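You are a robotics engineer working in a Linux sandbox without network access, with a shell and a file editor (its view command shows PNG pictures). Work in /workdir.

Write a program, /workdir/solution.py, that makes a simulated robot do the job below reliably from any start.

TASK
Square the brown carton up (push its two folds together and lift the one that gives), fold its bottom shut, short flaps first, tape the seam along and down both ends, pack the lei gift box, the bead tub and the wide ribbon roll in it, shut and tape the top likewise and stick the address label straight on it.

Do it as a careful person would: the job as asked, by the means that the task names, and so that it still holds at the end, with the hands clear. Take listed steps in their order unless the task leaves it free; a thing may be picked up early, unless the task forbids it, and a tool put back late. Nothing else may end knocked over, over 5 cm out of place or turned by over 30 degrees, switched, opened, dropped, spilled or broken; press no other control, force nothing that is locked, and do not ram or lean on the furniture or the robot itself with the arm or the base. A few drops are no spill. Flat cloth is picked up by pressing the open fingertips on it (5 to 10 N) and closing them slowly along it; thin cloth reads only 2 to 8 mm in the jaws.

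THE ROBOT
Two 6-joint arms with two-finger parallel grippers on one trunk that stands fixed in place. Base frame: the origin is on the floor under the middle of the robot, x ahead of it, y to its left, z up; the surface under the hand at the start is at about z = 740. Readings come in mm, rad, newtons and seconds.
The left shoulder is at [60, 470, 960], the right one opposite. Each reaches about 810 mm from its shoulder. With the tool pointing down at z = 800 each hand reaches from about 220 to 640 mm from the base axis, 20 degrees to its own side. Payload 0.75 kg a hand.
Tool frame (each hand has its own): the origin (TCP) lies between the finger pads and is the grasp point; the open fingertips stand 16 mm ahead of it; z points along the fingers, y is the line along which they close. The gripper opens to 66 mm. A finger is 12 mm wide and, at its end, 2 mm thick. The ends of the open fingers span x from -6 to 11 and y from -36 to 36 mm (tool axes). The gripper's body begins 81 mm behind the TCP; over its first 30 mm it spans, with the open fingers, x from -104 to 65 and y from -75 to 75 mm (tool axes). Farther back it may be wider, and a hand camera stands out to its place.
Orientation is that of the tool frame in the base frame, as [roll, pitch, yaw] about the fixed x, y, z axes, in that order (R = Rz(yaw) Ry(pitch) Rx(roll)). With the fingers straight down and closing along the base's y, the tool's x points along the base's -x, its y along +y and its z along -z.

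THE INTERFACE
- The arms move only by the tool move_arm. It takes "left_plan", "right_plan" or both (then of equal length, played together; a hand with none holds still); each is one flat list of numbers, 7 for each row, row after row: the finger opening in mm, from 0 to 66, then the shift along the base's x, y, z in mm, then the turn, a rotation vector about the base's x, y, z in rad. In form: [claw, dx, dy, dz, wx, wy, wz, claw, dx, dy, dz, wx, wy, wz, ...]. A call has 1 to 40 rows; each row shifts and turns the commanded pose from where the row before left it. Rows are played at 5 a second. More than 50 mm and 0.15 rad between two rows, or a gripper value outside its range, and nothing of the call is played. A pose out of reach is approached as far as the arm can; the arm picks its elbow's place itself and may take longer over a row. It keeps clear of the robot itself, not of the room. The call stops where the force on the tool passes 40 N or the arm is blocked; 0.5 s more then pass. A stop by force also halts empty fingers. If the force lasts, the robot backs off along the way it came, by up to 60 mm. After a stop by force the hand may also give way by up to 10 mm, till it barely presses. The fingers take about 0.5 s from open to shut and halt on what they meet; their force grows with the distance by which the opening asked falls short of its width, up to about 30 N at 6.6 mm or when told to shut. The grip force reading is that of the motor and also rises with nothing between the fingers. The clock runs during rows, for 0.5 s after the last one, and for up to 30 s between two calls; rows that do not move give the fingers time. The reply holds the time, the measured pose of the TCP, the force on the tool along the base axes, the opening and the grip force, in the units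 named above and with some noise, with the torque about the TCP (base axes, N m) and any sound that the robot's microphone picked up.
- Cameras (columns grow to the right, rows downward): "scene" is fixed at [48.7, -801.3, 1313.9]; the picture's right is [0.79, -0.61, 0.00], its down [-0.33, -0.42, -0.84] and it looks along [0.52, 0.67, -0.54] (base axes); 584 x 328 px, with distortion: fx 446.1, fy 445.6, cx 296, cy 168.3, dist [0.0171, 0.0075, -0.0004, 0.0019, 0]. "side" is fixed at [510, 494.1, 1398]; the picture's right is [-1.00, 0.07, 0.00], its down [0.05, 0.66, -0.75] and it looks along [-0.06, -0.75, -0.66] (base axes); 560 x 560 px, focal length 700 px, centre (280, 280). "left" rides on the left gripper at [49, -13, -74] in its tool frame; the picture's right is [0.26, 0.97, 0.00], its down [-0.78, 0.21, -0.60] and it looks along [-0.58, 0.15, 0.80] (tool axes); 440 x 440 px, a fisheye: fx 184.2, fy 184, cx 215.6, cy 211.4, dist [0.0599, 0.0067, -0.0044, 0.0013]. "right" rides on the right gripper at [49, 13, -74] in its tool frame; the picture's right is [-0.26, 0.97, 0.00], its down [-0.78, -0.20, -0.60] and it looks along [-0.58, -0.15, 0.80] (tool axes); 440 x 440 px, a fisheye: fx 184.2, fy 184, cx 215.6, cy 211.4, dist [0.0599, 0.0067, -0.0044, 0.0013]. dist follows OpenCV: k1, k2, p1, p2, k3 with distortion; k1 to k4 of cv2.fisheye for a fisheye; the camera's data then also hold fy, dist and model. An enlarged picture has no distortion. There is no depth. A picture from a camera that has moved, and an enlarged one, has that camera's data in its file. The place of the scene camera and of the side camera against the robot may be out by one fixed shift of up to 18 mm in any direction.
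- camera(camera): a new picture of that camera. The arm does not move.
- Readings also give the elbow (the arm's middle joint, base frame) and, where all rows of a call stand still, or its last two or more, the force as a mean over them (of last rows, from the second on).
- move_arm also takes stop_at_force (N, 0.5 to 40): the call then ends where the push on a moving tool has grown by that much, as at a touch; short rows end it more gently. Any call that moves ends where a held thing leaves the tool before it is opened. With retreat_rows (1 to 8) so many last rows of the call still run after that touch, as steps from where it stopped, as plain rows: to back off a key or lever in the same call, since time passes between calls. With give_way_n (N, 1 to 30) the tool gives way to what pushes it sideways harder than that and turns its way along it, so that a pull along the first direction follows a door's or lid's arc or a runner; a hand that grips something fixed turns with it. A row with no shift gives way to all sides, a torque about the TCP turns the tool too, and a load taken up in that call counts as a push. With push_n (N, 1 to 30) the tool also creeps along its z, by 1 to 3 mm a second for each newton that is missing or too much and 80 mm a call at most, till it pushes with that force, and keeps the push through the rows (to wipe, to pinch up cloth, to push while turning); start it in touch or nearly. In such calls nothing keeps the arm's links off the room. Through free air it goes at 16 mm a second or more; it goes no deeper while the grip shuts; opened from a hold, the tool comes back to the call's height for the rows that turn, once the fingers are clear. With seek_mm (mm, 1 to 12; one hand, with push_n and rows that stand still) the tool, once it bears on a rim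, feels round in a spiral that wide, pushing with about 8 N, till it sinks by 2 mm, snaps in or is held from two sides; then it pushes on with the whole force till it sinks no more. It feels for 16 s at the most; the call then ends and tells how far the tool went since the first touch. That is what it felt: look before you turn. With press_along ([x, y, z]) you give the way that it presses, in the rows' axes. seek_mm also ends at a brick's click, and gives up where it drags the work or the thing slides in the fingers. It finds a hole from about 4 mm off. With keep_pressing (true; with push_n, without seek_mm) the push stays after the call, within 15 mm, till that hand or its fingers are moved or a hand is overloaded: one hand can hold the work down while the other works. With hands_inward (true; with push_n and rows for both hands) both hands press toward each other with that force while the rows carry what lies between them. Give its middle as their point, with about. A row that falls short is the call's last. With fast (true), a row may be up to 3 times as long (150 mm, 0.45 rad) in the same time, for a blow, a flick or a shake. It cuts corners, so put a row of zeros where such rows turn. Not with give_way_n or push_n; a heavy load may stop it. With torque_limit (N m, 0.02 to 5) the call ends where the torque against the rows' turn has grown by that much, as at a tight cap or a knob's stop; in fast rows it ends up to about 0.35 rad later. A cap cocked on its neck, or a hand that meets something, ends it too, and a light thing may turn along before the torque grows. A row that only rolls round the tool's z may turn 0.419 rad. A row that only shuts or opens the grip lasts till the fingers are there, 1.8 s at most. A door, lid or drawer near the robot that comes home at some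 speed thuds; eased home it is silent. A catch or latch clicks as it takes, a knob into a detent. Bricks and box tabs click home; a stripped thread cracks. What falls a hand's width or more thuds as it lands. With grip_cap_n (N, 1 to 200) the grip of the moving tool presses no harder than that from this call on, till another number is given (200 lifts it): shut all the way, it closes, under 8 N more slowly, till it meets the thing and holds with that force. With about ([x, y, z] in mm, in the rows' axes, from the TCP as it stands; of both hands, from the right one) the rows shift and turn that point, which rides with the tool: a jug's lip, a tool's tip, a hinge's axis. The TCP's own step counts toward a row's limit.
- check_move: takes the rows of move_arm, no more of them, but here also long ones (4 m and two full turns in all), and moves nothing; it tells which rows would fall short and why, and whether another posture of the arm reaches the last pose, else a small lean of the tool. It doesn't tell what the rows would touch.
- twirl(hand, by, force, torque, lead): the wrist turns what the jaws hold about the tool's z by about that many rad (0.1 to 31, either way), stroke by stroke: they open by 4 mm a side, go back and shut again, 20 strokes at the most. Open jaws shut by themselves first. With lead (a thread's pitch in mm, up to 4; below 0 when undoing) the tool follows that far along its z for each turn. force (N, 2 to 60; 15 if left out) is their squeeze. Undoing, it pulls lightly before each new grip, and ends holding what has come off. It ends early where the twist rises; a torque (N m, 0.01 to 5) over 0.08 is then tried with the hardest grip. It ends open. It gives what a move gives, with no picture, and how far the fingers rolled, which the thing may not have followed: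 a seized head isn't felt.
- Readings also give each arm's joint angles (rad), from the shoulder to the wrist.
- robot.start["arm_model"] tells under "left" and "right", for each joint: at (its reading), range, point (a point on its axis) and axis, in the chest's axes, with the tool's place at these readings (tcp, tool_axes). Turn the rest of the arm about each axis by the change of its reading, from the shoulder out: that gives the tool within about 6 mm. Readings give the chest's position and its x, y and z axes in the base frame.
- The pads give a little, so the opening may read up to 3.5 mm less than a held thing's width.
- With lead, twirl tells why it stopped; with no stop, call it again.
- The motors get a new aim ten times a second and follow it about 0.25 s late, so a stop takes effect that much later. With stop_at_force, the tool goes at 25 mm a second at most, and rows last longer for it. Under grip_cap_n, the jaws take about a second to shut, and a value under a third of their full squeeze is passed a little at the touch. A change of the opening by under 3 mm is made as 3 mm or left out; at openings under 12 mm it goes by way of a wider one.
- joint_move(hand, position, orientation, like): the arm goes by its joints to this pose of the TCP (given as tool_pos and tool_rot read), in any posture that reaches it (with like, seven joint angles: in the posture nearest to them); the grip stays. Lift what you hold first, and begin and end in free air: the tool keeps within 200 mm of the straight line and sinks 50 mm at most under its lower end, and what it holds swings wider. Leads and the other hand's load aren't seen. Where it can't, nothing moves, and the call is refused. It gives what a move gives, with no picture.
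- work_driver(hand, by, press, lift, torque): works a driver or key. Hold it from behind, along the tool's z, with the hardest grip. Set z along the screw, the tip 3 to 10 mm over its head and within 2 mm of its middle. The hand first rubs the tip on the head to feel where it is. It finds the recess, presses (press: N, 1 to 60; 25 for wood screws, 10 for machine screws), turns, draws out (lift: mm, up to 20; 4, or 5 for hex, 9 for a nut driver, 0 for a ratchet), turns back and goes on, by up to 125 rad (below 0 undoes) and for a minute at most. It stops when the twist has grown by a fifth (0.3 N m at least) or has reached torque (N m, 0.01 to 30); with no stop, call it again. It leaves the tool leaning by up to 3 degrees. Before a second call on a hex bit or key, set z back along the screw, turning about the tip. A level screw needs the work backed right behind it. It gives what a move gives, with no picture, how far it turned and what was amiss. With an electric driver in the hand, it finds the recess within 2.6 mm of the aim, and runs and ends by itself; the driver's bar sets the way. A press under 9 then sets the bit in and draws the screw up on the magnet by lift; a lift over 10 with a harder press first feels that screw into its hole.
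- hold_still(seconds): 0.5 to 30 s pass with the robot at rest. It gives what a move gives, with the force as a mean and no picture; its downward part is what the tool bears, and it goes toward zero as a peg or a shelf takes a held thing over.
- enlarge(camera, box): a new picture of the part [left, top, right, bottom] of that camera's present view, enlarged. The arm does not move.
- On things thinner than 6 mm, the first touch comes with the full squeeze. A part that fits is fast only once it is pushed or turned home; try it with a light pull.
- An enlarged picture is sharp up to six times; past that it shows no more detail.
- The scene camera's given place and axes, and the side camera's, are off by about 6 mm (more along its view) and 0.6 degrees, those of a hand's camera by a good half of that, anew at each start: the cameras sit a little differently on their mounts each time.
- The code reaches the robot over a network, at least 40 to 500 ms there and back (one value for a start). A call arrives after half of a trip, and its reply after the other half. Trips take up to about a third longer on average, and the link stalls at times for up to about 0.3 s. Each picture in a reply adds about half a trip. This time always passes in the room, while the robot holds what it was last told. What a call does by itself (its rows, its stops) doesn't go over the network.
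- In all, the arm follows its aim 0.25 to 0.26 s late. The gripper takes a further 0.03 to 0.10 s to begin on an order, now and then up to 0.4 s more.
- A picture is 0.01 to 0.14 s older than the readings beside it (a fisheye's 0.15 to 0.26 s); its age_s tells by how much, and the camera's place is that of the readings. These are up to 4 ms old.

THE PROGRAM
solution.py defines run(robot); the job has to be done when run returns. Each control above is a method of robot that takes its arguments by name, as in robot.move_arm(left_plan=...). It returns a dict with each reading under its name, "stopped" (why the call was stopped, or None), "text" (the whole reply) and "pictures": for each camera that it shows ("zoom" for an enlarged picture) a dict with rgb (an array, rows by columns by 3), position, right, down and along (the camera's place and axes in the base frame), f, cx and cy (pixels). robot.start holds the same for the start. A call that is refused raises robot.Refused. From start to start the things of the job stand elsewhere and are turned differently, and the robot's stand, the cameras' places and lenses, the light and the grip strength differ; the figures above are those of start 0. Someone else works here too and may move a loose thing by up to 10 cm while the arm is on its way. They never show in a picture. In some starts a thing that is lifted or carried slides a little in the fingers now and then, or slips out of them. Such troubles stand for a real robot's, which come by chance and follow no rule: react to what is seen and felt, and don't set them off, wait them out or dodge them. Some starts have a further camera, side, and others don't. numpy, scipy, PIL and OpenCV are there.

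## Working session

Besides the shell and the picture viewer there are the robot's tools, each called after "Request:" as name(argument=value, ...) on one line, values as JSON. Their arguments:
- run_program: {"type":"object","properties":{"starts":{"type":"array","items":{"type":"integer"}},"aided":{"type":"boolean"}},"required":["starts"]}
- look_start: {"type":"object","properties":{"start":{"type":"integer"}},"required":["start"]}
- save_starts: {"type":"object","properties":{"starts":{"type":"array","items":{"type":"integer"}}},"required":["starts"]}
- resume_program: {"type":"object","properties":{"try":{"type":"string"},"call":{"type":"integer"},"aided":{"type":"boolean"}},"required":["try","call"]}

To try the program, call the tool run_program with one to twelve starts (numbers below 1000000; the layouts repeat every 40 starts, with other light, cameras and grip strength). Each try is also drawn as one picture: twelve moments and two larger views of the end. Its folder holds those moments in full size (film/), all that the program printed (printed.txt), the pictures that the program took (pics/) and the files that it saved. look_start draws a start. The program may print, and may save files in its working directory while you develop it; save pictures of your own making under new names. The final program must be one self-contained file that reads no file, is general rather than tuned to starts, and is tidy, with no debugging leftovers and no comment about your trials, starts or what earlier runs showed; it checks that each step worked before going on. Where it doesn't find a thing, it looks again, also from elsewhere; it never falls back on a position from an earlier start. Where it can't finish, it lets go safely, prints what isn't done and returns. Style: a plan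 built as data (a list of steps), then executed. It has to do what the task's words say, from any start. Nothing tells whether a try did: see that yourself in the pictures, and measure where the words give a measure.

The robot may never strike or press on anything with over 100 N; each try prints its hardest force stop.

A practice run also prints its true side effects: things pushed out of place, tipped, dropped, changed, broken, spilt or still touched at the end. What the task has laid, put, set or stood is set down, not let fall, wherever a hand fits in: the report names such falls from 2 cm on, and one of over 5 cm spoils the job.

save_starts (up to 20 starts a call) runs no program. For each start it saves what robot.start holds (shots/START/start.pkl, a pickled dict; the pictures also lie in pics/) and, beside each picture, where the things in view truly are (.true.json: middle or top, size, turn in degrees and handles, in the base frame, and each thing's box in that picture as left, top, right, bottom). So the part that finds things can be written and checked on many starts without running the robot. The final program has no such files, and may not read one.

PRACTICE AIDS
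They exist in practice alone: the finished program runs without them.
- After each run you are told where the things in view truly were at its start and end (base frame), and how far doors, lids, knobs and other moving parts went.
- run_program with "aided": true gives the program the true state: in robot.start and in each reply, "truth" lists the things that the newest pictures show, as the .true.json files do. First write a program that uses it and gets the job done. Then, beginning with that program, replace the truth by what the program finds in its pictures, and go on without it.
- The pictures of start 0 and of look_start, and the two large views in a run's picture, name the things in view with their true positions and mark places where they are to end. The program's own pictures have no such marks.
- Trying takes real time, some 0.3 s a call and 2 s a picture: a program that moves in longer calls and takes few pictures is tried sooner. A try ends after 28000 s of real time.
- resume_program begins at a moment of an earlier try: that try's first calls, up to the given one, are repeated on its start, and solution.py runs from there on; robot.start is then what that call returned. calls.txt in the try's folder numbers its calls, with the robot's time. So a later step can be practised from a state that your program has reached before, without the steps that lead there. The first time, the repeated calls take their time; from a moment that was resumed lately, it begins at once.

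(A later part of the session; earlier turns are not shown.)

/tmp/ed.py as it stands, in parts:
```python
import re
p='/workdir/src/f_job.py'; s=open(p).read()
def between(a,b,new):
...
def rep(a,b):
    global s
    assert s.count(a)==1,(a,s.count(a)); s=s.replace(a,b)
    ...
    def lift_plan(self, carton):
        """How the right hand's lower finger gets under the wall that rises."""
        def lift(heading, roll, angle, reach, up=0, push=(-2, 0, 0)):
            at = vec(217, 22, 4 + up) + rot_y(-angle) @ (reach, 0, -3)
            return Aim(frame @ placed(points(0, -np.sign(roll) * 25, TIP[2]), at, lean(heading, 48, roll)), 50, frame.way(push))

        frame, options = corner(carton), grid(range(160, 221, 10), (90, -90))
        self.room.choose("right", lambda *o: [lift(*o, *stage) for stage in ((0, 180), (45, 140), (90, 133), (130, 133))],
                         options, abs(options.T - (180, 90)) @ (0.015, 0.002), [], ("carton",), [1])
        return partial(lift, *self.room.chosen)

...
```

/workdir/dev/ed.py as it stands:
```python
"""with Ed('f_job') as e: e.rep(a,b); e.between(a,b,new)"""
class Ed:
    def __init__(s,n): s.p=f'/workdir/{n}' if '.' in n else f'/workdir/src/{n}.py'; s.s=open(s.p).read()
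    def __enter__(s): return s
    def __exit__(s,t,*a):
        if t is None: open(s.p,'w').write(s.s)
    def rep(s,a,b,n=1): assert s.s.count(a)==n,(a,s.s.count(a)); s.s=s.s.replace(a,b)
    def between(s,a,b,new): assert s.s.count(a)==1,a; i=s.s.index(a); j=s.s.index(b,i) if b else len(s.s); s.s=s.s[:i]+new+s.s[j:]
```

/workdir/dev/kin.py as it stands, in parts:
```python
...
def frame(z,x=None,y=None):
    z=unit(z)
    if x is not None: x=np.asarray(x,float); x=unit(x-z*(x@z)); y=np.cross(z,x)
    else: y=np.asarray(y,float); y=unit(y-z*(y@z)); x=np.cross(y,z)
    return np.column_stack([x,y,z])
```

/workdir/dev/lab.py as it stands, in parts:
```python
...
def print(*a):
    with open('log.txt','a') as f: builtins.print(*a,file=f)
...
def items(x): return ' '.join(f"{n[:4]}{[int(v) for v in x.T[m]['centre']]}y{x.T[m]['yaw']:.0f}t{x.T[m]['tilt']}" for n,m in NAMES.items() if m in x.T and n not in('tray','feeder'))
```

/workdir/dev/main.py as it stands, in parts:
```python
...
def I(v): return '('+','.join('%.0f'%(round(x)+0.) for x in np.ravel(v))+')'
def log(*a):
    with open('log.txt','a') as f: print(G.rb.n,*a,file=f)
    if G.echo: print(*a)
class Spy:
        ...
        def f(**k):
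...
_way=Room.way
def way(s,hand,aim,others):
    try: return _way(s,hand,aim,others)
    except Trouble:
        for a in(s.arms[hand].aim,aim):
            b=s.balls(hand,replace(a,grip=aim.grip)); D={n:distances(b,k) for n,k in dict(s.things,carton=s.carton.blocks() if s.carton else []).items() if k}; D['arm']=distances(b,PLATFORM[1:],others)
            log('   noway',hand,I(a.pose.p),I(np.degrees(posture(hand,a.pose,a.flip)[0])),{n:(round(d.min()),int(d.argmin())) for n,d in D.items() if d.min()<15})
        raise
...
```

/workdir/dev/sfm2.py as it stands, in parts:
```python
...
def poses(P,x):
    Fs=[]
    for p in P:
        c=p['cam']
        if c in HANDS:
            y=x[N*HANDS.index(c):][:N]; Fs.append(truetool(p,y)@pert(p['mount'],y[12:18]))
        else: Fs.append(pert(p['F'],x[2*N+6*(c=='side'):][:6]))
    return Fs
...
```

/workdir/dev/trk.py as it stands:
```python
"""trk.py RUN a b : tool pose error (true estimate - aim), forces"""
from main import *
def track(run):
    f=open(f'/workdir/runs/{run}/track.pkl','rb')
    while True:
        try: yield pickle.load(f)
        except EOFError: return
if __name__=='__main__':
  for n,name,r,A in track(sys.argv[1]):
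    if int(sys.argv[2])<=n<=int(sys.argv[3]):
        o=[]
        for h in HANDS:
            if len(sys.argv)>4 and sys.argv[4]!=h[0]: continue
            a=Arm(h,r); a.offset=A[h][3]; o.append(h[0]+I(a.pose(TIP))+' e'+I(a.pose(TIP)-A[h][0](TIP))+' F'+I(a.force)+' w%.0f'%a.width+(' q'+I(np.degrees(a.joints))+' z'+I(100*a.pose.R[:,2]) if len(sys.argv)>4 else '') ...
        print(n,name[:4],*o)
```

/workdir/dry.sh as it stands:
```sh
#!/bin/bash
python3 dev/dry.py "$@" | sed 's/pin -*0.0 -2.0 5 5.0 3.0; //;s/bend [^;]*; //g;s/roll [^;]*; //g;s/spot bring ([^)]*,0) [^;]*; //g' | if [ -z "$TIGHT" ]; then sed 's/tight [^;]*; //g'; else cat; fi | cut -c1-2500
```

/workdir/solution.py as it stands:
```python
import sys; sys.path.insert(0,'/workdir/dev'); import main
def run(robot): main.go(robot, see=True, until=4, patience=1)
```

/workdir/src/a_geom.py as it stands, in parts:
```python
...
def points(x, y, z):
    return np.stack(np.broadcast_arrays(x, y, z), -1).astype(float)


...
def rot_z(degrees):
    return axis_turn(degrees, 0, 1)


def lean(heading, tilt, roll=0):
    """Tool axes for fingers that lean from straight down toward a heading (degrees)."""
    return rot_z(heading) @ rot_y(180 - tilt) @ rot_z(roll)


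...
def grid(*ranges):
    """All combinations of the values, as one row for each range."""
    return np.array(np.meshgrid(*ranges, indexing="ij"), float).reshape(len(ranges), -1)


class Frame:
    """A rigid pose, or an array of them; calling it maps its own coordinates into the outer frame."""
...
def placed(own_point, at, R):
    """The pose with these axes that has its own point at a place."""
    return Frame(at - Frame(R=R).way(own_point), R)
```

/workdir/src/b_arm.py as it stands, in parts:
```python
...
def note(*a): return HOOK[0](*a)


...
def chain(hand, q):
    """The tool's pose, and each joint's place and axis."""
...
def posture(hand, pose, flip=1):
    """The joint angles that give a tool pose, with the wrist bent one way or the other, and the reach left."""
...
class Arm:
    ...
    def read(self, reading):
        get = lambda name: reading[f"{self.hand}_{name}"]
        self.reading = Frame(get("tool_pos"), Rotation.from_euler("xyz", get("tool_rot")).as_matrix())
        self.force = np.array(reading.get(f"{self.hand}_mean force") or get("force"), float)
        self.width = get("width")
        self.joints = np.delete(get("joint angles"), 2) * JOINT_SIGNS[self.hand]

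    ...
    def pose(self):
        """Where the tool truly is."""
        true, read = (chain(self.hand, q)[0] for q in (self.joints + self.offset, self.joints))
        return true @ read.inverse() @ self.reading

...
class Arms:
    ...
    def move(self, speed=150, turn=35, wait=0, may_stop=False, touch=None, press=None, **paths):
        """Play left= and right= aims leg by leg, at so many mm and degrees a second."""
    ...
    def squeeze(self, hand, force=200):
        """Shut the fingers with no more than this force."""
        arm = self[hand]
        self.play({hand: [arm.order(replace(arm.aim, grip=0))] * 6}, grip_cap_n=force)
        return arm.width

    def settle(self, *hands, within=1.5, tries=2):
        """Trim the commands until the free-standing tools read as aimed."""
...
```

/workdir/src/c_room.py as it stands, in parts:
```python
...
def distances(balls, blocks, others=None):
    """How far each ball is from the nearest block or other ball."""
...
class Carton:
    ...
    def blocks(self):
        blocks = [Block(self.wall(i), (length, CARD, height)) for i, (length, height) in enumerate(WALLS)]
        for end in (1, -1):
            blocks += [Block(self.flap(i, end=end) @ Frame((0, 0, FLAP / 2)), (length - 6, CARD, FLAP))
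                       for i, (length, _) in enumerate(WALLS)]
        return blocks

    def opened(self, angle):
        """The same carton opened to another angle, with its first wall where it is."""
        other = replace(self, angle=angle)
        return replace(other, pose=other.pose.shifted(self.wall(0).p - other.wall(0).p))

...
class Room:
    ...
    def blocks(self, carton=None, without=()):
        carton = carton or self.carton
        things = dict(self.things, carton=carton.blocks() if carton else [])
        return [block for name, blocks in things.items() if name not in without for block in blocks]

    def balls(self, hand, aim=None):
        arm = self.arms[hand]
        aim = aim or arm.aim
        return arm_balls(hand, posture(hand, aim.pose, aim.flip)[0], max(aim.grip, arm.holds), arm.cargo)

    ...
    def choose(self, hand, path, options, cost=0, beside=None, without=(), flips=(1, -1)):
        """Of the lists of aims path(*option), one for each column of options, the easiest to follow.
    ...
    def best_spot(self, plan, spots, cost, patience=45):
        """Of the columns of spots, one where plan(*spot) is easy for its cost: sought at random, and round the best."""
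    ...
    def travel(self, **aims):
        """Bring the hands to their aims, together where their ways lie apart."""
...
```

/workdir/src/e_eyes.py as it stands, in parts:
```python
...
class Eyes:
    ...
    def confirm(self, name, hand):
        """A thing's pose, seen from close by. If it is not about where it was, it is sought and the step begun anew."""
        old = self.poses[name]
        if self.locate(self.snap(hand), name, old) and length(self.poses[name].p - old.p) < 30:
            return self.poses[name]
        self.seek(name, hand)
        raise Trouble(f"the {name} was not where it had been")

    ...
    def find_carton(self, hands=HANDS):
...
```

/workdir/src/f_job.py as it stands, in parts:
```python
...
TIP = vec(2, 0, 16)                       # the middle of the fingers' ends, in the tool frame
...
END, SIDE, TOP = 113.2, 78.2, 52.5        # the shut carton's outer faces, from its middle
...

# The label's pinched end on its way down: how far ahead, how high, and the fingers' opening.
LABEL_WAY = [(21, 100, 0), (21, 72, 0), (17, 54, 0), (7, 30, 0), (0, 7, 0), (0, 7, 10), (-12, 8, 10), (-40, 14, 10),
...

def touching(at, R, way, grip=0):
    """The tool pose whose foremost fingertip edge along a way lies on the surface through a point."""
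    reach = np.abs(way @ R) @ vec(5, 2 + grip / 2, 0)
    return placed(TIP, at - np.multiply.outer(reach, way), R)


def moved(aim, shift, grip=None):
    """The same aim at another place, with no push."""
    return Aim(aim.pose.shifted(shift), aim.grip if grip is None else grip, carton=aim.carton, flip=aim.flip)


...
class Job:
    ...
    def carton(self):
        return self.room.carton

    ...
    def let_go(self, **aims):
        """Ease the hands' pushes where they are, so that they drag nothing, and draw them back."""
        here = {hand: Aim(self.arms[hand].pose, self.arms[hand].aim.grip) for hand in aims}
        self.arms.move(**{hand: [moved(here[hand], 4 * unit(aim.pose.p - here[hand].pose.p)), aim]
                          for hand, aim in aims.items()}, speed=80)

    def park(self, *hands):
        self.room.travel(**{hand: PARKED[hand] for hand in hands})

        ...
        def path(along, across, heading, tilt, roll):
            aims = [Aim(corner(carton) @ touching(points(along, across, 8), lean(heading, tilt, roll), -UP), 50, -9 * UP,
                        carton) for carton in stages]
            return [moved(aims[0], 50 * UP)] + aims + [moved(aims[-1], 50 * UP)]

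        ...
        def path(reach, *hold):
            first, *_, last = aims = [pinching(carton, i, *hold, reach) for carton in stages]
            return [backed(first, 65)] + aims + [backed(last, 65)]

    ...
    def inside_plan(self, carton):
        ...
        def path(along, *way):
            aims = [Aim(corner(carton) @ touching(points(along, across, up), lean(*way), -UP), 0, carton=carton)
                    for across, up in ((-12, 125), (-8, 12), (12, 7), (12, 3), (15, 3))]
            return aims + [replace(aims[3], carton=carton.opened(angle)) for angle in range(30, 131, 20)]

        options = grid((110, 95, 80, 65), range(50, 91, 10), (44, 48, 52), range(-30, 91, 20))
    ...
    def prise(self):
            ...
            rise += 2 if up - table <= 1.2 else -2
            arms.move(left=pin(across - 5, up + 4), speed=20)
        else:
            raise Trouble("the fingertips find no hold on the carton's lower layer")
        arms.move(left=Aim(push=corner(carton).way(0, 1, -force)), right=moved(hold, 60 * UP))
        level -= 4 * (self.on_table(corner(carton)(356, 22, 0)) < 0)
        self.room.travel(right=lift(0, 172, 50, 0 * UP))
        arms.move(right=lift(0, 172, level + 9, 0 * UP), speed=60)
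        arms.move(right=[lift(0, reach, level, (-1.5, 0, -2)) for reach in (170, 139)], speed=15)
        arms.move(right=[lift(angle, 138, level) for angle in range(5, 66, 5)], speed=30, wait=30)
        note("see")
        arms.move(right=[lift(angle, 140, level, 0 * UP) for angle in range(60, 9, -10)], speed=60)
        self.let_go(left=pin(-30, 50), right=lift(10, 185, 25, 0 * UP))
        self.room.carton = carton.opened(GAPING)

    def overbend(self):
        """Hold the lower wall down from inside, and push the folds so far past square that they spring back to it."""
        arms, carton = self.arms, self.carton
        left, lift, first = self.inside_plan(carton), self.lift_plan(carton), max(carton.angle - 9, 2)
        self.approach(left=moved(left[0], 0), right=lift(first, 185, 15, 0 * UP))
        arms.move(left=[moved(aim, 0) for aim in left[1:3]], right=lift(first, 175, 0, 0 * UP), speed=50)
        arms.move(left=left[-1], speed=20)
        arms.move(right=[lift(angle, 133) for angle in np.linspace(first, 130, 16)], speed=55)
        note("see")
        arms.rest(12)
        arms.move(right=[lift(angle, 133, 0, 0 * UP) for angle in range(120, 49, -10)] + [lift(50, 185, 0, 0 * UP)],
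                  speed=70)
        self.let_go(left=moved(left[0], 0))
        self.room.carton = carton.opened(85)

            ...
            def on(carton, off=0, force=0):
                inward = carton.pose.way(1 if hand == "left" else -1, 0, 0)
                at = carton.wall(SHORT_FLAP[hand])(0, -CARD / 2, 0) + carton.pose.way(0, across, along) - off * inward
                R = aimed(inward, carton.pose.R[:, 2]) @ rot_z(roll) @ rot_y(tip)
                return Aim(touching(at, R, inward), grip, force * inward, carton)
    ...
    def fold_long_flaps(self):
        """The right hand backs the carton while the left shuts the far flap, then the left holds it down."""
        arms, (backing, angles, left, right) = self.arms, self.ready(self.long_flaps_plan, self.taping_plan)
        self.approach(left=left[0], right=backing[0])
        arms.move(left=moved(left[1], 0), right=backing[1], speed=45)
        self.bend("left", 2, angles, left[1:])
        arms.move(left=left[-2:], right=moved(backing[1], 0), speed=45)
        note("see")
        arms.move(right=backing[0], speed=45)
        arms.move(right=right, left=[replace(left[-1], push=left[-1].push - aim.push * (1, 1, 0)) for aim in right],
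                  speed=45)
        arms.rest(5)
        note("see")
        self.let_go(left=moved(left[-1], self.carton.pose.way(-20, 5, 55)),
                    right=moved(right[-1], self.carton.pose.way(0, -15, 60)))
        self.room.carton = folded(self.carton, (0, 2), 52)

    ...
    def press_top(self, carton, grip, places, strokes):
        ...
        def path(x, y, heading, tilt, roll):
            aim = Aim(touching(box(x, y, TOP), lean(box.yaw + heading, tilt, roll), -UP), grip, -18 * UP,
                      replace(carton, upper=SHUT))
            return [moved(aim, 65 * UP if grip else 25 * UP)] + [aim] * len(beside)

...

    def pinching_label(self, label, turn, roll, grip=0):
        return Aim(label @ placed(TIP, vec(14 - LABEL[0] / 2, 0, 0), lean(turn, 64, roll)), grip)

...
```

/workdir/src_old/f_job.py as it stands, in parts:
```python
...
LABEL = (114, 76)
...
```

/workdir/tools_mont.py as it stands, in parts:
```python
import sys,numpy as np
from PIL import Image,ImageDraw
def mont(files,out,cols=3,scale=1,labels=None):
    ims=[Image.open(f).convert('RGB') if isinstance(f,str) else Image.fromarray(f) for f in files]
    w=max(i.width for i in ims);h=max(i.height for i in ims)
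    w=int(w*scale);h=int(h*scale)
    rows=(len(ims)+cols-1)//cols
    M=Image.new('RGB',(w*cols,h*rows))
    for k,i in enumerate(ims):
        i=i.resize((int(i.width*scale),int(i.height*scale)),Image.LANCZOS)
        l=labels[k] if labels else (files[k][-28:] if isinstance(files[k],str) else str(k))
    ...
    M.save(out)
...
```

```bash
cd /workdir && python3 dev/trk.py runs/110_start6 184 194 l; python3 tools_mont.py tmp/m.png 3 1 runs/110_start6/p0187.png runs/110_start6/p0204.png runs/110_start6/film/10_401s.png; sed -n 184,196p runs/110_start6/calls.txt | cut -c1-150
```

```text
184 401.1 s move_arm
185 402.4 s move_arm
186 409.9 s move_arm
187 410.1 s enlarge
188 423.1 s hold_still
189 427.9 s move_arm
190 430.8 s move_arm
191 434.7 s move_arm
192 435.9 s hold_still
193 436.1 s camera
194 436.5 s camera
195 440.4 s move_arm
196 441.6 s hold_stillTraceback (most recent call last):
  File "/workdir/dev/trk.py", line 9, in <module>
    for n,name,r,A in track(sys.argv[1]):
                      ~~~~~^^^^^^^^^^^^^
  File "/workdir/dev/trk.py", line 4, in track
    f=open(f'/workdir/runs/{run}/track.pkl','rb')
FileNotFoundError: [Errno 2] No such file or directory: '/workdir/runs/runs/110_start6/track.pkl'
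```

View /workdir/tmp/m.png

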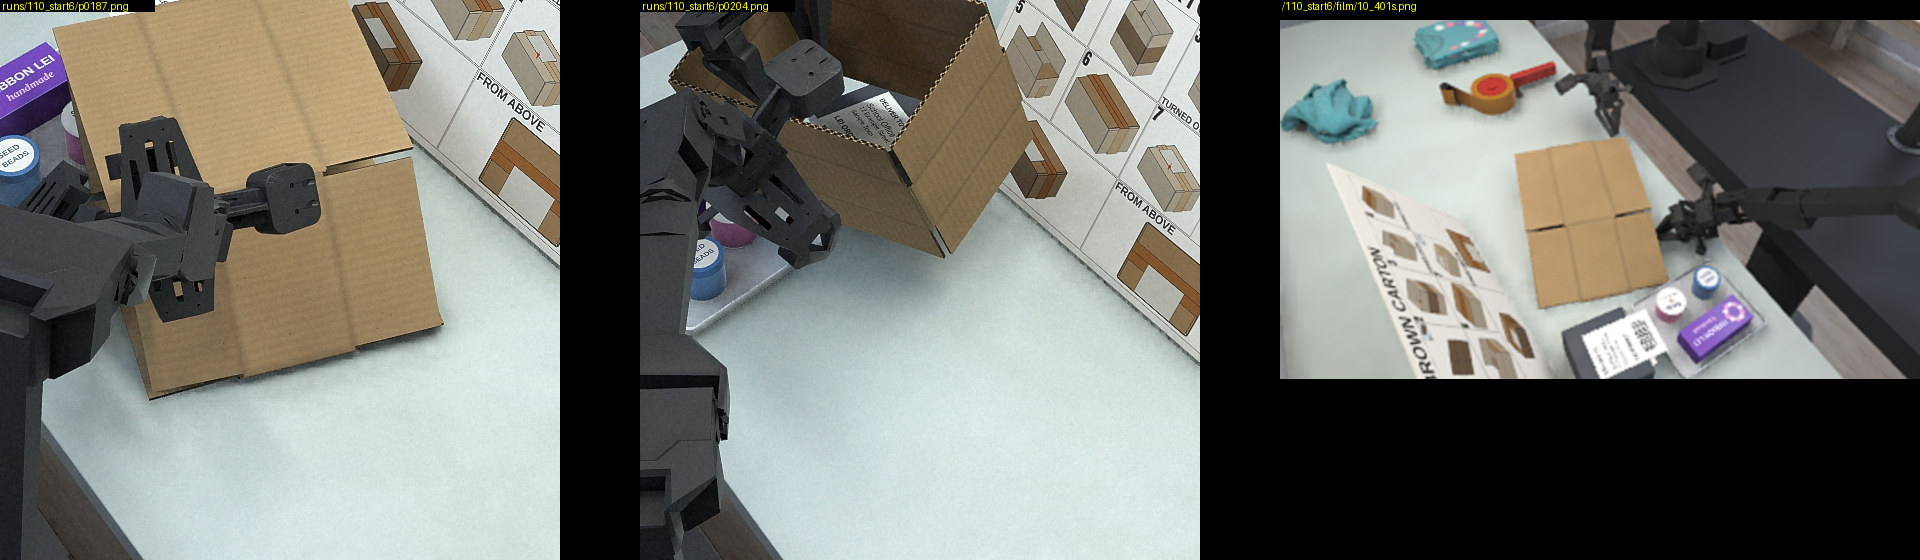

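```bash
cd /workdir && python3 dev/trk.py 110_start6 184 192 l; python3 dev/trk.py 110_start6 139 143 r; cat dev/trk.py; cat dev/dry.py; python3 - <<'E'
import sys; sys.path.insert(0,'dev'); sys.path.insert(0,'src')
from trk import *
from b_arm import *
for run in ('110_start6','110_start10','110_start20'):
  for n,name,r,A in track(run):
    P,push,grip,off=A['right']
    if grip==50 and abs(push[2]+2)<.1:
        q=np.delete(r['right_joint angles'],2)+off; T=chain('right',q)[0]
        print(run,n,np.degrees(np.arccos(-T.R[2,2])).round(1),np.round(r['right_force']),np.degrees(q).round())
E
```

```text
184 move l(366,-108,749) e(-4,2,-1) F(-1,3,2) w0 q(-71,56,75,87,25,-35) z(63,-47,-62)
185 move l(366,-108,746) e(-5,3,1) F(1,-4,13) w0 q(-71,56,76,89,24,-37) z(63,-48,-61)
186 move l(363,-109,747) e(-7,1,1) F(1,-4,14) w0 q(-71,56,76,89,24,-37) z(62,-48,-61)
188 hold l(363,-110,748) e(-7,1,2) F(0,-1,15) w0 q(-71,56,76,89,24,-37) z(62,-49,-61)
189 move l(363,-109,746) e(-7,1,1) F(1,-2,14) w0 q(-71,56,76,89,24,-37) z(62,-49,-61)
190 move l(346,-103,865) e(-1,1,-3) F(2,-5,-4) w0 q(-73,40,80,67,29,-15) z(63,-47,-62)
191 move l(394,-36,1021) e(-4,-5,-3) F(0,-1,-3) w66 q(-58,31,54,3,65,-1) z(29,-39,-87)
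192 hold l(394,-35,1022) e(-4,-4,-2) F(0,-1,-3) w66 q(-58,31,54,3,65,-1) z(29,-39,-88)
139 move r(479,-253,812) e(0,-2,1) F(-1,0,-3) w60 q(27,33,87,0,58,-17) z(0,0,-100)
140 move r(298,-377,811) e(2,0,2) F(2,0,-2) w50 q(-18,11,152,75,48,-69) z(21,71,-67)
141 move r(295,-377,769) e(-1,0,1) F(-1,0,2) w50 q(-18,23,152,85,46,-84) z(21,71,-67)
142 move r(308,-362,761) e(2,-17,2) F(0,1,1) w50 q(-13,26,151,93,45,-86) z(24,70,-67)
143 move r(308,-362,761) e(2,-17,2) F(1,0,2) w50 q(-13,26,151,93,45,-86) z(24,70,-67)
"""trk.py RUN a b : tool pose error (true estimate - aim), forces"""
from main import *
def track(run):
    f=open(f'/workdir/runs/{run}/track.pkl','rb')
    while True:
        try: yield pickle.load(f)
        except EOFError: return
if __name__=='__main__':
  for n,name,r,A in track(sys.argv[1]):
    if int(sys.argv[2])<=n<=int(sys.argv[3]):
        o=[]
        for h in HANDS:
            if len(sys.argv)>4 and sys.argv[4]!=h[0]: continue
            a=Arm(h,r); a.offset=A[h][3]; o.append(h[0]+I(a.pose(TIP))+' e'+I(a.pose(TIP)-A[h][0](TIP))+' F'+I(a.force)+' w%.0f'%a.width+(' q'+I(np.degrees(a.joints))+' z'+I(100*a.pose.R[:,2]) if len(sys.argv)>4 else ''))
        print(n,name[:4],*o)
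"""the plan on a kinematic stand-in with surveyed layouts"""
from main import *
import glob,multiprocessing as mp
class Mock:
    class Refused(Exception): pass
    def __init__(s,r): s.start=s.r=dict(r,stopped=None); s.r.pop('pictures',0)
    def move_arm(s,**k):
        for h,a in G.job.arms.arm.items():
            if h+'_plan' not in k and k.get('hand')!=h: continue
            q=a.q-a.offset; P=chain(h,q)[0]; s.r[h+'_tool_pos']=P.p; s.r[h+'_tool_rot']=Rotation.from_matrix(P.R).as_euler('xyz'); s.r[h+'_joint angles']=np.insert(q*JOINT_SIGNS[h],2,0); s.r[h+'_width']=max(a.aim.grip,a.holds)
        s.r['time']+=0.8+max(len(k.get(h+'_plan',[])) for h in HANDS)/35
        return dict(s.r)
    joint_move=move_arm
    def hold_still(s,seconds): s.r['time']+=seconds; return dict(s.r)
def layout(s):
    f=f'/workdir/tmp/lay{s}.pkl'
    if not os.path.exists(f):
        from data import load
        Vs,arms,T=load(f'/workdir/runs/109_start{s}'); b_arm.HOOK[0]=lambda *a:0; j=Job(Mock(Vs[-1].r))
        for h in HANDS: j.arms[h].offset,j.arms[h].camera_error=arms[h].offset,arms[h].camera_error; j.arms[h].rebase()
        assert j.eyes.find_all(Vs); j.gun_home=j.eyes.poses['gun']; j.arms.robot=None; pickle.dump((j,Vs[-1].r),open(f,'wb')); b_arm.HOOK[0]=hook
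    return pickle.load(open(f,'rb'))
Eyes.snap=lambda s,*h:[]
Eyes.see_carton=lambda s,v,*a,**k:(s.room.carton,1)
Eyes.confirm=lambda s,n,h:s.poses[n]
Eyes.gun_in_hand=lambda s,o:o
_sq=Arms.squeeze
def sq(s,h,f=200):
    _sq(s,h,f); L=sys._getframe(1).f_locals; return L['item'].size[1] if 'item' in L else HANDLE_WIDTH
Arms.squeeze=sq
_pin=Job.pin_plan
def pin(s,c):
    p,*r=_pin(s,c); return (lambda a,u,f=0,down=0:p(a,u+3*(down==4),f,down),*r)
Job.pin_plan=pin
_order=Arm.order
def order(s,aim):
    q=s.q; o=_order(s,aim); bad=(s.motors<JOINT_RANGE[:,0])|(s.motors>JOINT_RANGE[:,1])
    if (abs(q-s.q).max()>0.5 or bad.any()) and G.__dict__.get('w')!=G.rb.n and sys._getframe(1).f_code.co_name!='swing': G.w=G.rb.n; log('   BAD',s.hand,I(np.degrees(q)),I(np.degrees(s.q)),[f'{f.name}:{f.lineno}' for f in traceback.extract_stack()[-4:-2]])
    return o
Arm.order=order
def one(s):
    d=f'/tmp/dry{s}'; os.makedirs(d,exist_ok=True); os.chdir(d); open('log.txt','w'); G.job=None; j,r=layout(s); G.rb=None
    g_plan.print=lambda *a:0
    go(Mock(r),job=j,first=1,until=int(os.environ.get('UNTIL',99)),patience=0)
    return f'#### {s}\n'+''.join(l.split(' ',1)[-1].strip()+'; ' if '==' not in l else '['+l.split()[2]+'] ' for l in open('log.txt'))
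if __name__=='__main__':
    for o in mp.Pool(2).imap(one,sys.argv[1:]): print(o)
110_start6 142 48.1 [0. 1. 1.] [-13.  26. 151.  93.  48. -85.]
110_start6 143 48.1 [ 1. -0.  2.] [-13.  26. 151.  93.  48. -85.]
110_start6 168 47.9 [-5. -6.  7.] [ -7.  25. 152.  99.  47. -86.]
110_start10 157 48.0 [-4. -8.  8.] [-12.  27. 144.  82.  49. -78.]
110_start20 144 47.5 [ -9. -13.  15.] [  5.  27. 144.  97.  46. -76.]
```

```bash
cd /workdir && PYTHONPATH=dev python3 - <<'E'
from ed import *
with Ed('f_job') as e:
    e.rep('''                    for across, up in ((-12, 125), (-8, 12), (12, 7), (12, 3), (15, 3))]
            return aims + [replace(aims[3], carton=carton.opened(angle)) for angle in range(30, 131, 20)]
''','''                    for across, up in ((-18, 200), (-12, 12), (12, 7), (12, 3), (15, 3))]
            return aims + [replace(aims[3], carton=carton.opened(angle)) for angle in range(30, 131, 20)]
''')
    e.rep('''        def lift(heading, roll, angle, reach, up=0, push=(-2, 0, 0)):''','''        def lift(heading, tilt, roll, angle, reach, up=0, push=(-2, 0, 0)):''')
    e.rep("lean(heading, 48, roll)), 50, frame.way(push))","lean(heading, tilt, roll)), 50, frame.way(push))")
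    e.rep("grid(range(160, 221, 10), (90, -90))","grid(range(160, 221, 10), (53, 56), (90, -90))")
    e.rep("abs(options.T - (180, 90)) @ (0.015, 0.002)","abs(options.T - (180, 56, 90)) @ (0.015, 0.1, 0.002)")
    e.rep("(-1.5, 0, -2)) for reach","(-1.5, 0, -1.5)) for reach")
    e.rep("        self.let_go(left=moved(left[0], 0))\n","        self.let_go(left=moved(left[1], 8 * UP))\n        arms.move(left=left[0])\n")
    e.rep("        arms.move(left=[moved(aim, 0) for aim in left[1:3]], right=lift(first, 175, 0, 0 * UP), speed=50)","        arms.move(left=moved(left[1], 25 * UP))\n        arms.move(left=left[1:3], right=lift(first, 175, 0, 0 * UP), speed=50)")
s=open('dev/main.py').read()
s=s.replace('''def way(s,hand,aim,others):
''','''def way(s,hand,aim,others):
    for w,a in(('from',s.arms[hand].aim),('to',aim)):
        b=s.balls(hand,replace(a,grip=aim.grip)); b[:,3]=np.minimum(b[:,3],10); D={n:distances(b,k)+b[:,3] for n,k in dict(s.things,carton=s.carton.blocks() if s.carton else []).items() if k and n not in('table','robot','unseen')}
        D={n:(round(d.min()),int(d.argmin())) for n,d in D.items() if d.min()<17}
        if D: log('   near',w,hand,[f.name for f in traceback.extract_stack() if 'f_job' in f.filename][-2:],D)
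''')
open('dev/main.py','w').write(s)
E
./dry.sh 6 39 20 4
```

```text
#### 6
[1] [2] spot bring (450,-230,-106,1) s4.0 10s; [3] spot bring (460,-175,-70,1) s0.6 1s; spot carry (400,-160,-68) s1.6 5s; [4] [5] spot bring (360,-200,-56,1) s1.8 9s; [6] near from left ['tape', 'ready'] {'carton': (0, 0)}; near from left ['tape', 'park'] {'carton': (6, 0)}; [7] spot carry (380,-275,-70) s3.6 3s; spot carry (380,-275,-70) s2.4 1s; [8] spot bring (390,-190,-53,1) s0.7 39s; [9] spot bring (430,-260,-53,1) s1.5 10s; [10] [11] [12] spot bring (390,-190,-53,1) s1.2 3s; [13] [14] [15] near from left ['tape', 'ready'] {'carton': (13, 0)}; near from left ['tape', 'park'] {'carton': (6, 0)}; [16] [17] [18] END t1320 01:27; 
#### 39
[1] [2] spot bring (430,-260,-102,1) s5.6 10s; [3] spot bring (420,-225,-70,1) s1.8 3s; spot carry (380,-170,-71) s1.4 7s; [4] [5] spot bring (340,-220,-59,1) s2.3 20s; [6] near from left ['tape', 'ready'] {'carton': (12, 0)}; near from left ['tape', 'park'] {'carton': (14, 0)}; [7] spot carry (340,-275,-80) s3.0 3s; spot carry (340,-275,-80) s2.5 1s; [8] spot bring (390,-190,-53,1) s0.7 34s; [9] [10] spot bring (420,-240,-53,1) s0.1 9s; [11] [12] spot bring (390,-190,-53,1) s1.2 2s; [13] [14] [15] near from left ['tape', 'ready'] {'carton': (13, 0)}; near from left ['tape', 'park'] {'carton': (6, 0)}; [16] [17] [18] END t1333 01:27; 
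#### 20
[1] [2] spot bring (450,-160,-102,1) s1.6 13s; [3] spot bring (460,-150,-80,1) s0.4 3s; spot carry (390,-140,-65) s1.6 6s; [4] [5] spot bring (360,-200,-56,1) s2.2 18s; [6] near from left ['tape', 'ready'] {'carton': (0, 0)}; near from left ['tape', 'park'] {'carton': (6, 0)}; [7] spot carry (340,-125,-80) s1.4 4s; spot carry (340,-125,-80) s1.1 2s; [8] [9] [10] spot bring (390,-190,-53,1) s0.5 3s; [11] [12] [13] [14] [15] near from left ['tape', 'ready'] {'carton': (13, 0)}; near from left ['tape', 'park'] {'carton': (6, 0)}; [16] [17] [18] END t1316 01:28; 
#### 4
[1] [2] spot bring (425,-180,-110,1) s5.0 5s; [3] spot bring (400,-150,-80,1) s0.5 5s; spot carry (410,-150,-65) s1.4 9s; [4] [5] spot bring (360,-200,-56,1) s1.9 11s; [6] near from left ['tape', 'ready'] {'carton': (0, 0)}; near from left ['tape', 'park'] {'carton': (6, 0)}; [7] spot carry (380,-200,-70) s1.5 3s; spot carry (380,-200,-70) s1.1 1s; [8] [9] [10] [11] [12] [13] spot bring (390,-190,-53,1) s0.0 1s; [14] [15] near from left ['tape', 'ready'] {'carton': (13, 0)}; near from left ['tape', 'park'] {'carton': (6, 0)}; [16] [17] [18] END t1302 01:28; 
```

```bash
cd /workdir && cat > tmp/t.py <<'E'
import sys; sys.path.insert(0,'/workdir/dev')
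from main import *
for spot in ((390,-190,-53),(360,-200,-56),(340,-220,-59),(410,-170,-50),(410,-220,-57)):
  goal=Frame((*spot[:2],740+52.5),rot_z(spot[2]))@Frame((0,33,TOP))
  for turn in (-20,0,10):
    o=[]
    for tilt in (45,52,58,64):
        qs=[posture('left',goal@Frame((x,0,z))@placed(TIP,vec(-43,0,0),lean(turn,tilt,90))) for x,z,g in LABEL_WAY[1:-1]]
        q=np.degrees([a for a,_ in qs]); o.append('t%d q4%s q5%s q6%s r%d'%(tilt,I([q[:,3].min(),q[:,3].max()]),I(q[:,4].min()),I([q[:,5].min(),q[:,5].max()]),min(s for _,s in qs)))
    print(spot,turn,*o)
E
python3 tmp/t.py; cat runs/108_start16/solution.py
```

```text
(390, -190, -53) -20 t45 q4(-30,-17) q5(20) q6(114,129) r33 t52 q4(-65,-28) q5(13) q6(125,163) r53 t58 q4(-110,-47) q5(13) q6(-176,168) r68 t64 q4(-136,-81) q5(14) q6(-170,178) r81
(390, -190, -53) 0 t45 q4(12,26) q5(19) q6(57,73) r34 t52 q4(21,62) q5(11) q6(21,64) r54 t58 q4(39,115) q5(10) q6(-33,46) r70 t64 q4(82,142) q5(10) q6(-59,3) r83
(390, -190, -53) 10 t45 q4(24,41) q5(27) q6(34,56) r26 t52 q4(36,67) q5(22) q6(8,43) r45 t58 q4(54,93) q5(21) q6(-18,26) r60 t64 q4(77,114) q5(22) q6(-39,2) r72
(360, -200, -56) -20 t45 q4(-32,-18) q5(20) q6(115,131) r36 t52 q4(-68,-29) q5(13) q6(127,167) r56 t58 q4(-110,-49) q5(14) q6(-173,171) r71 t64 q4(-135,-83) q5(15) q6(-179,-126) r84
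(360, -200, -56) 0 t45 q4(12,26) q5(18) q6(58,74) r38 t52 q4(20,64) q5(10) q6(19,65) r58 t58 q4(39,120) q5(9) q6(-37,47) r74 t64 q4(86,145) q5(10) q6(-62,-1) r87
(360, -200, -56) 10 t45 q4(24,41) q5(26) q6(34,56) r30 t52 q4(37,68) q5(21) q6(7,43) r50 t58 q4(55,95) q5(21) q6(-20,25) r64 t64 q4(79,116) q5(22) q6(-41,0) r76
(340, -220, -59) -20 t45 q4(-32,-18) q5(22) q6(115,131) r24 t52 q4(-62,-29) q5(15) q6(126,162) r44 t58 q4(-102,-46) q5(15) q6(-174,179) r59 t64 q4(-129,-76) q5(16) q6(-176,174) r72
(340, -220, -59) 0 t45 q4(10,21) q5(19) q6(63,76) r27 t52 q4(16,53) q5(10) q6(31,70) r48 t58 q4(31,117) q5(8) q6(-33,55) r63 t64 q4(74,147) q5(8) q6(-62,12) r76
(340, -220, -59) 10 t45 q4(21,38) q5(26) q6(39,59) r20 t52 q4(33,64) q5(20) q6(13,47) r40 t58 q4(50,93) q5(20) q6(-16,31) r54 t64 q4(75,116) q5(21) q6(-39,6) r67
(410, -170, -50) -20 t45 q4(-30,-16) q5(18) q6(113,128) r42 t52 q4(-70,-28) q5(11) q6(125,168) r62 t58 q4(-118,-49) q5(12) q6(-168,173) r77 t64 q4(-141,-88) q5(13) q6(-175,-120) r90
(410, -170, -50) 0 t45 q4(14,30) q5(19) q6(52,70) r42 t52 q4(25,69) q5(11) q6(13,60) r63 t58 q4(45,117) q5(11) q6(-35,39) r78 t64 q4(90,141) q5(11) q6(-59,-5) r91
(410, -170, -50) 10 t45 q4(26,44) q5(27) q6(30,53) r34 t52 q4(39,70) q5(22) q6(4,39) r53 t58 q4(57,95) q5(22) q6(-21,21) r67 t64 q4(81,114) q5(24) q6(-40,-2) r79
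(410, -220, -57) -20 t45 q4(-30,-17) q5(29) q6(114,131) r-7 t52 q4(-51,-26) q5(21) q6(123,153) r12 t58 q4(-81,-39) q5(18) q6(-178,168) r26 t64 q4(-109,-59) q5(19) q6(-170,179) r38
(410, -220, -57) 0 t45 q4(4,10) q5(23) q6(77,84) r-1 t52 q4(7,23) q5(11) q6(64,81) r19 t58 q4(13,91) q5(5) q6(-4,75) r34 t64 q4(30,152) q5(5) q6(-65,58) r47
(410, -220, -57) 10 t45 q4(15,28) q5(28) q6(52,69) r-6 t52 q4(23,49) q5(20) q6(30,60) r13 t58 q4(36,81) q5(16) q6(-1,48) r27 t64 q4(57,113) q5(17) q6(-33,26) r40
import sys; sys.path.insert(0,'/workdir/dev')
from lab import *
@guarded
def run(robot):
    x=X(robot,('107_start16',560)); L=x['left']; R=x['right']; x.quiet=True
    j=job(x); room=j.room; box=j.carton.pose; del room.things['label']
    goal=box@Frame((0,37,TOP))
    def note(s=1):
        x.zoom('side',goal(-15,0,10),95,False); t=x.T.get('address label')
        if s: x.zoom('scene',goal(-15,0,15),65,False)
        say(x.robot.n,t and (goal.inverse()(V(*t['centre'])),t['yaw']+90-box.yaw,t['tilt'],t['foot_top_z']),L.width,L.force,goal.inverse()(L.pose(TIP)))
    def at(dx,z,g=0): return j.pinching_label(goal@Frame((dx,0,z)),*j.label_hold,g)
    x.move(left=moved(L.aim,90*UP)); j.park('right')
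    room.travel(left=at(21,100)); x.move(left=at(21,72)); x.settle('left'); note()
    for dx,z in ((17,54),(7,30),(0,3)):
        x.move(left=at(dx,z),speed=30,wait=1); note()
    def path(h,t,r): return [Aim(touching(goal(px,0,0),lean(box.yaw+h,t,r),-UP),40,-6*UP) for px in (45,0)]
    P=room.choose('right',path,grid((180,),(10,20,30),(0,180)),least=-9)
    room.travel(right=moved(P[0],30*UP))
    for p in P[::-1]: x.move(right=[moved(p,15*UP),moved(p,0),p,p,p],speed=50); note(0); x.move(right=moved(p,15*UP)) if p is P[1] else 0
    x.move(left=[at(0,7,10)]*5); note(0)
    x.move(left=at(-12,8,10),speed=20,wait=1); note(0)
    x.move(left=at(-40,14,10),speed=30,wait=1); note(0)
    x.move(right=moved(P[0],80*UP),left=at(-60,60,10)); note()
```

```bash
cd /workdir && PYTHONPATH=dev python3 - <<'E'
from ed import *
with Ed('f_job') as e:
    e.rep("self.carton.pose.way(-20, 5, 55)","self.carton.pose.way(-20, 5, 80)")
    e.rep("self.carton.pose.way(0, -15, 60)","self.carton.pose.way(0, -15, 75)")
    e.rep("65 * UP if grip else 25 * UP","65 * UP if grip else 38 * UP")
s=open('src/f_job.py').read()
a=s.index("# The label's pinched end on its way down"); b=s.index("\n\ndef touching")
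s=s[:a]+"LABEL_FREE = 100   # how much of the label stands out of the fingers\n"+s[b:]
s=s[:s.index("    def pinching_label")]+'''    def label_plan(self, label, turn, roll):
        """How the left hand takes the label by the end that stands out, and how it swings it down about its other end."""
        def pinch(frame, tilt, grip):
            return Aim(frame @ placed(TIP, vec(LABEL[0] / 2 - LABEL_FREE, 0, 0), lean(turn, tilt, roll)), grip)

        def taking(tilt):
            stages = (-60, 55, 66), (-45, 8, 26), (0, 0, 26), (-110, 50, 0), (-110, 110, 0)
            return [pinch(label @ Frame((x, 0, z)), tilt, grip) for x, z, grip in stages]

        def laying(tilt):
            droop = np.radians(84 - 0.7 * tilt)
            stages = [(LABEL_FREE * (1 - np.cos(part * droop)), LABEL_FREE * np.sin(part * droop) + gap, 0)
                      for part, gap in ((1, 40), (1, 10), (0.85, 0), (0.45, 0), (0, 7))]
            stages += [(0, 7, 10), (-12, 8, 10), (-40, 14, 10), (-70, 60, 10)]
            return [pinch(self.carton.pose @ LABELLED @ Frame(points(x, 0, z)), tilt, grip) for x, z, grip in stages]

        return [self.room.choose("left", path, tilts, abs(tilts[0] - 64) / 12, None, ("label",))
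                for path, tilts in ((taking, grid(range(55, 71, 3))), (laying, grid(range(43, 68, 3))))]

    def stick_label(self):
        """Draw the label off its backing, lay it on free end first, and press it on."""
        def dab(x, tilt, roll):
            aim = Aim(self.carton.pose @ LABELLED @ touching(vec(x, 0, 0), lean(180, tilt, roll), -UP), 44, -6 * UP)
            return [moved(aim, 15 * UP), moved(aim, 0), aim, aim, aim, moved(aim, 15 * UP)]

        arms, room, holds = self.arms, self.room, grid(range(-25, 26, 5), (90, -90))
        self.eyes.find_carton()
        self.park("right")
        hold = room.best_spot(partial(self.label_plan, self.eyes.poses["label"]), holds, abs(holds[0]) / 12)
        room.travel(left=self.label_plan(self.eyes.poses["label"], *hold)[0][0])
        (_, before, pinch, *away), way = self.label_plan(self.eyes.confirm("label", "left"), *hold)
        arms.move(left=before, speed=80)
        arms.settle("left")
        arms.move(left=pinch, speed=40)
        arms.settle("left")
        arms.squeeze("left")
        arms.move(left=away, speed=40)
        note("see")
        room.travel(left=way[0])
        arms.move(left=way[1])
        arms.settle("left")
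        arms.move(left=way[2:5], speed=30, wait=1)
        note("see")
        first = room.choose("right", lambda *o: dab(0, *o) + dab(45, *o), grid((10, 20, 30), (0, 180)))
        rest = [aim for x in (20, -22, -46) for aim in dab(x, *room.chosen)]
        room.travel(right=moved(first[0], 20 * UP))
        arms.move(right=first[:-1], speed=50)
        arms.move(left=way[5:6] * 5 + way[6:], speed=30)
        arms.move(right=first[-1:] + rest + [moved(rest[-1], 60 * UP)], speed=50)
'''
s=s.replace('''LABEL_FREE = 100   # how much of the label stands out of the fingers
''','''LABELLED = Frame((0, 33, TOP))   # where the label goes: lengthwise on the far half of the top
LABEL_FREE = 100                 # how much of it stands out of the fingers
''')
open('src/f_job.py','w').write(s)
E
./dry.sh 11 13 30 15 25 27
```

```text
#### 11
[1] [2] spot bring (455,-270,-105,1) s0.0 1s; [3] spot bring (460,-250,-70,1) s0.8 2s; spot carry (390,-190,-71) s2.0 9s; [4] [5] spot bring (390,-210,-59,1) s4.2 18s; [6] [7] spot carry (380,-275,-70) s5.8 7s; spot carry (380,-275,-70) s4.0 2s; near to left ['carry', 'approach'] {'gift box': (15, 35)}; [8] spot bring (390,-200,-53,1) s0.9 32s; [9] [10] [11] [12] [13] [14] [15] [16] {'label_plan:812le0': (18, (-108, '(-15,-90)')), 'label_plan:812le2': (4, (-104, '(-25,90)'))}; TROUBLE there is no free place on the table ['stick_label:824', 'spot:78', 'best_spot:229']; ABORT; 
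#### 13
[1] [2] spot bring (455,-250,-67,1) s0.0 1s; spot bring (430,-280,-114,1) s6.8 9s; [3] spot bring (460,-250,-70,1) s1.3 2s; spot carry (400,-150,-68) s1.8 9s; [4] [5] spot bring (400,-200,-56,1) s3.5 11s; [6] [7] spot carry (380,-250,-70) s3.1 4s; spot carry (400,-250,-70) s1.7 2s; [8] spot bring (400,-180,-53,1) s0.7 40s; [9] spot bring (440,-240,-56,1) s1.6 4s; [10] [11] [12] spot bring (400,-180,-56,1) s1.2 3s; [13] [14] [15] [16] spot stick_label (-20,-90) s1.2 0s; [17] [18] END t1357 01:48; 
#### 30
[1] [2] spot bring (430,-230,-114,1) s3.1 23s; [3] spot bring (420,-150,-90,1) s0.5 3s; spot carry (400,-150,-68) s1.4 6s; [4] [5] spot bring (400,-200,-56,1) s3.7 11s; [6] [7] spot carry (380,-250,-70) s3.3 3s; spot carry (380,-250,-80) s1.9 2s; [8] spot bring (400,-170,-56,1) s0.7 32s; [9] spot bring (400,-260,-59,1) s1.6 3s; [10] [11] [12] spot bring (400,-180,-56,1) s1.3 2s; [13] [14] BAD right (56,0,147,-115,16,133) (53,-1,145,-85,12,101) ['attempt:34', 'fold_long_flaps:540']; [15] [16] spot stick_label (-25,-90) s0.7 0s; [17] [18] END t1347 01:51; 
#### 15
[1] [2] spot bring (480,-200,-106,1) s2.3 12s; [3] spot bring (460,-150,-80,1) s0.3 3s; spot carry (400,-150,-68) s1.4 7s; [4] [5] spot bring (390,-200,-56,1) s3.4 9s; [6] [7] spot carry (380,-250,-70) s2.1 4s; spot carry (380,-250,-70) s1.5 1s; [8] spot bring (400,-180,-53,1) s0.7 38s; [9] spot bring (410,-220,-56,1) s1.4 10s; [10] [11] [12] [13] [14] spot bring (400,-190,-53,1) s1.2 10s; [15] [16] spot stick_label (10,-90) s1.6 0s; [17] [18] END t1391 01:51; 
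#### 25
[1] [2] spot bring (460,-200,-110,1) s1.9 9s; [3] spot bring (460,-175,-70,1) s0.4 2s; spot carry (380,-160,-71) s1.4 11s; [4] [5] spot bring (380,-180,-53,1) s2.6 19s; [6] [7] spot carry (360,-225,-80) s2.2 4s; spot carry (360,-225,-80) s1.5 2s; [8] spot bring (390,-190,-53,1) s0.7 53s; [9] spot bring (400,-220,-53,1) s1.3 8s; [10] [11] [12] [13] [14] spot bring (400,-170,-50,1) s0.8 18s; [15] [16] spot stick_label (10,-90) s0.8 0s; [17] [18] END t1366 01:54; 
#### 27
[1] [2] spot bring (460,-160,-106,1) s1.5 14s; [3] spot bring (440,-125,-80,1) s0.2 3s; spot carry (380,-150,-68) s1.2 9s; [4] [5] spot bring (360,-200,-56,1) s2.4 15s; [6] [7] spot carry (360,-175,-80) s1.0 5s; spot carry (380,-175,-80) s0.5 2s; [8] [9] [10] [11] [12] [13] spot bring (390,-190,-53,1) s0.0 1s; [14] [15] [16] spot stick_label (10,90) s1.1 0s; [17] [18] END t1293 01:53; 
```

```bash
cd /workdir && cat > solution.py <<'E'
import sys; sys.path.insert(0,'/workdir/dev'); import main
def run(robot): main.go(robot, see=True, until=99, patience=1)
E
```

```text
(no output)
```

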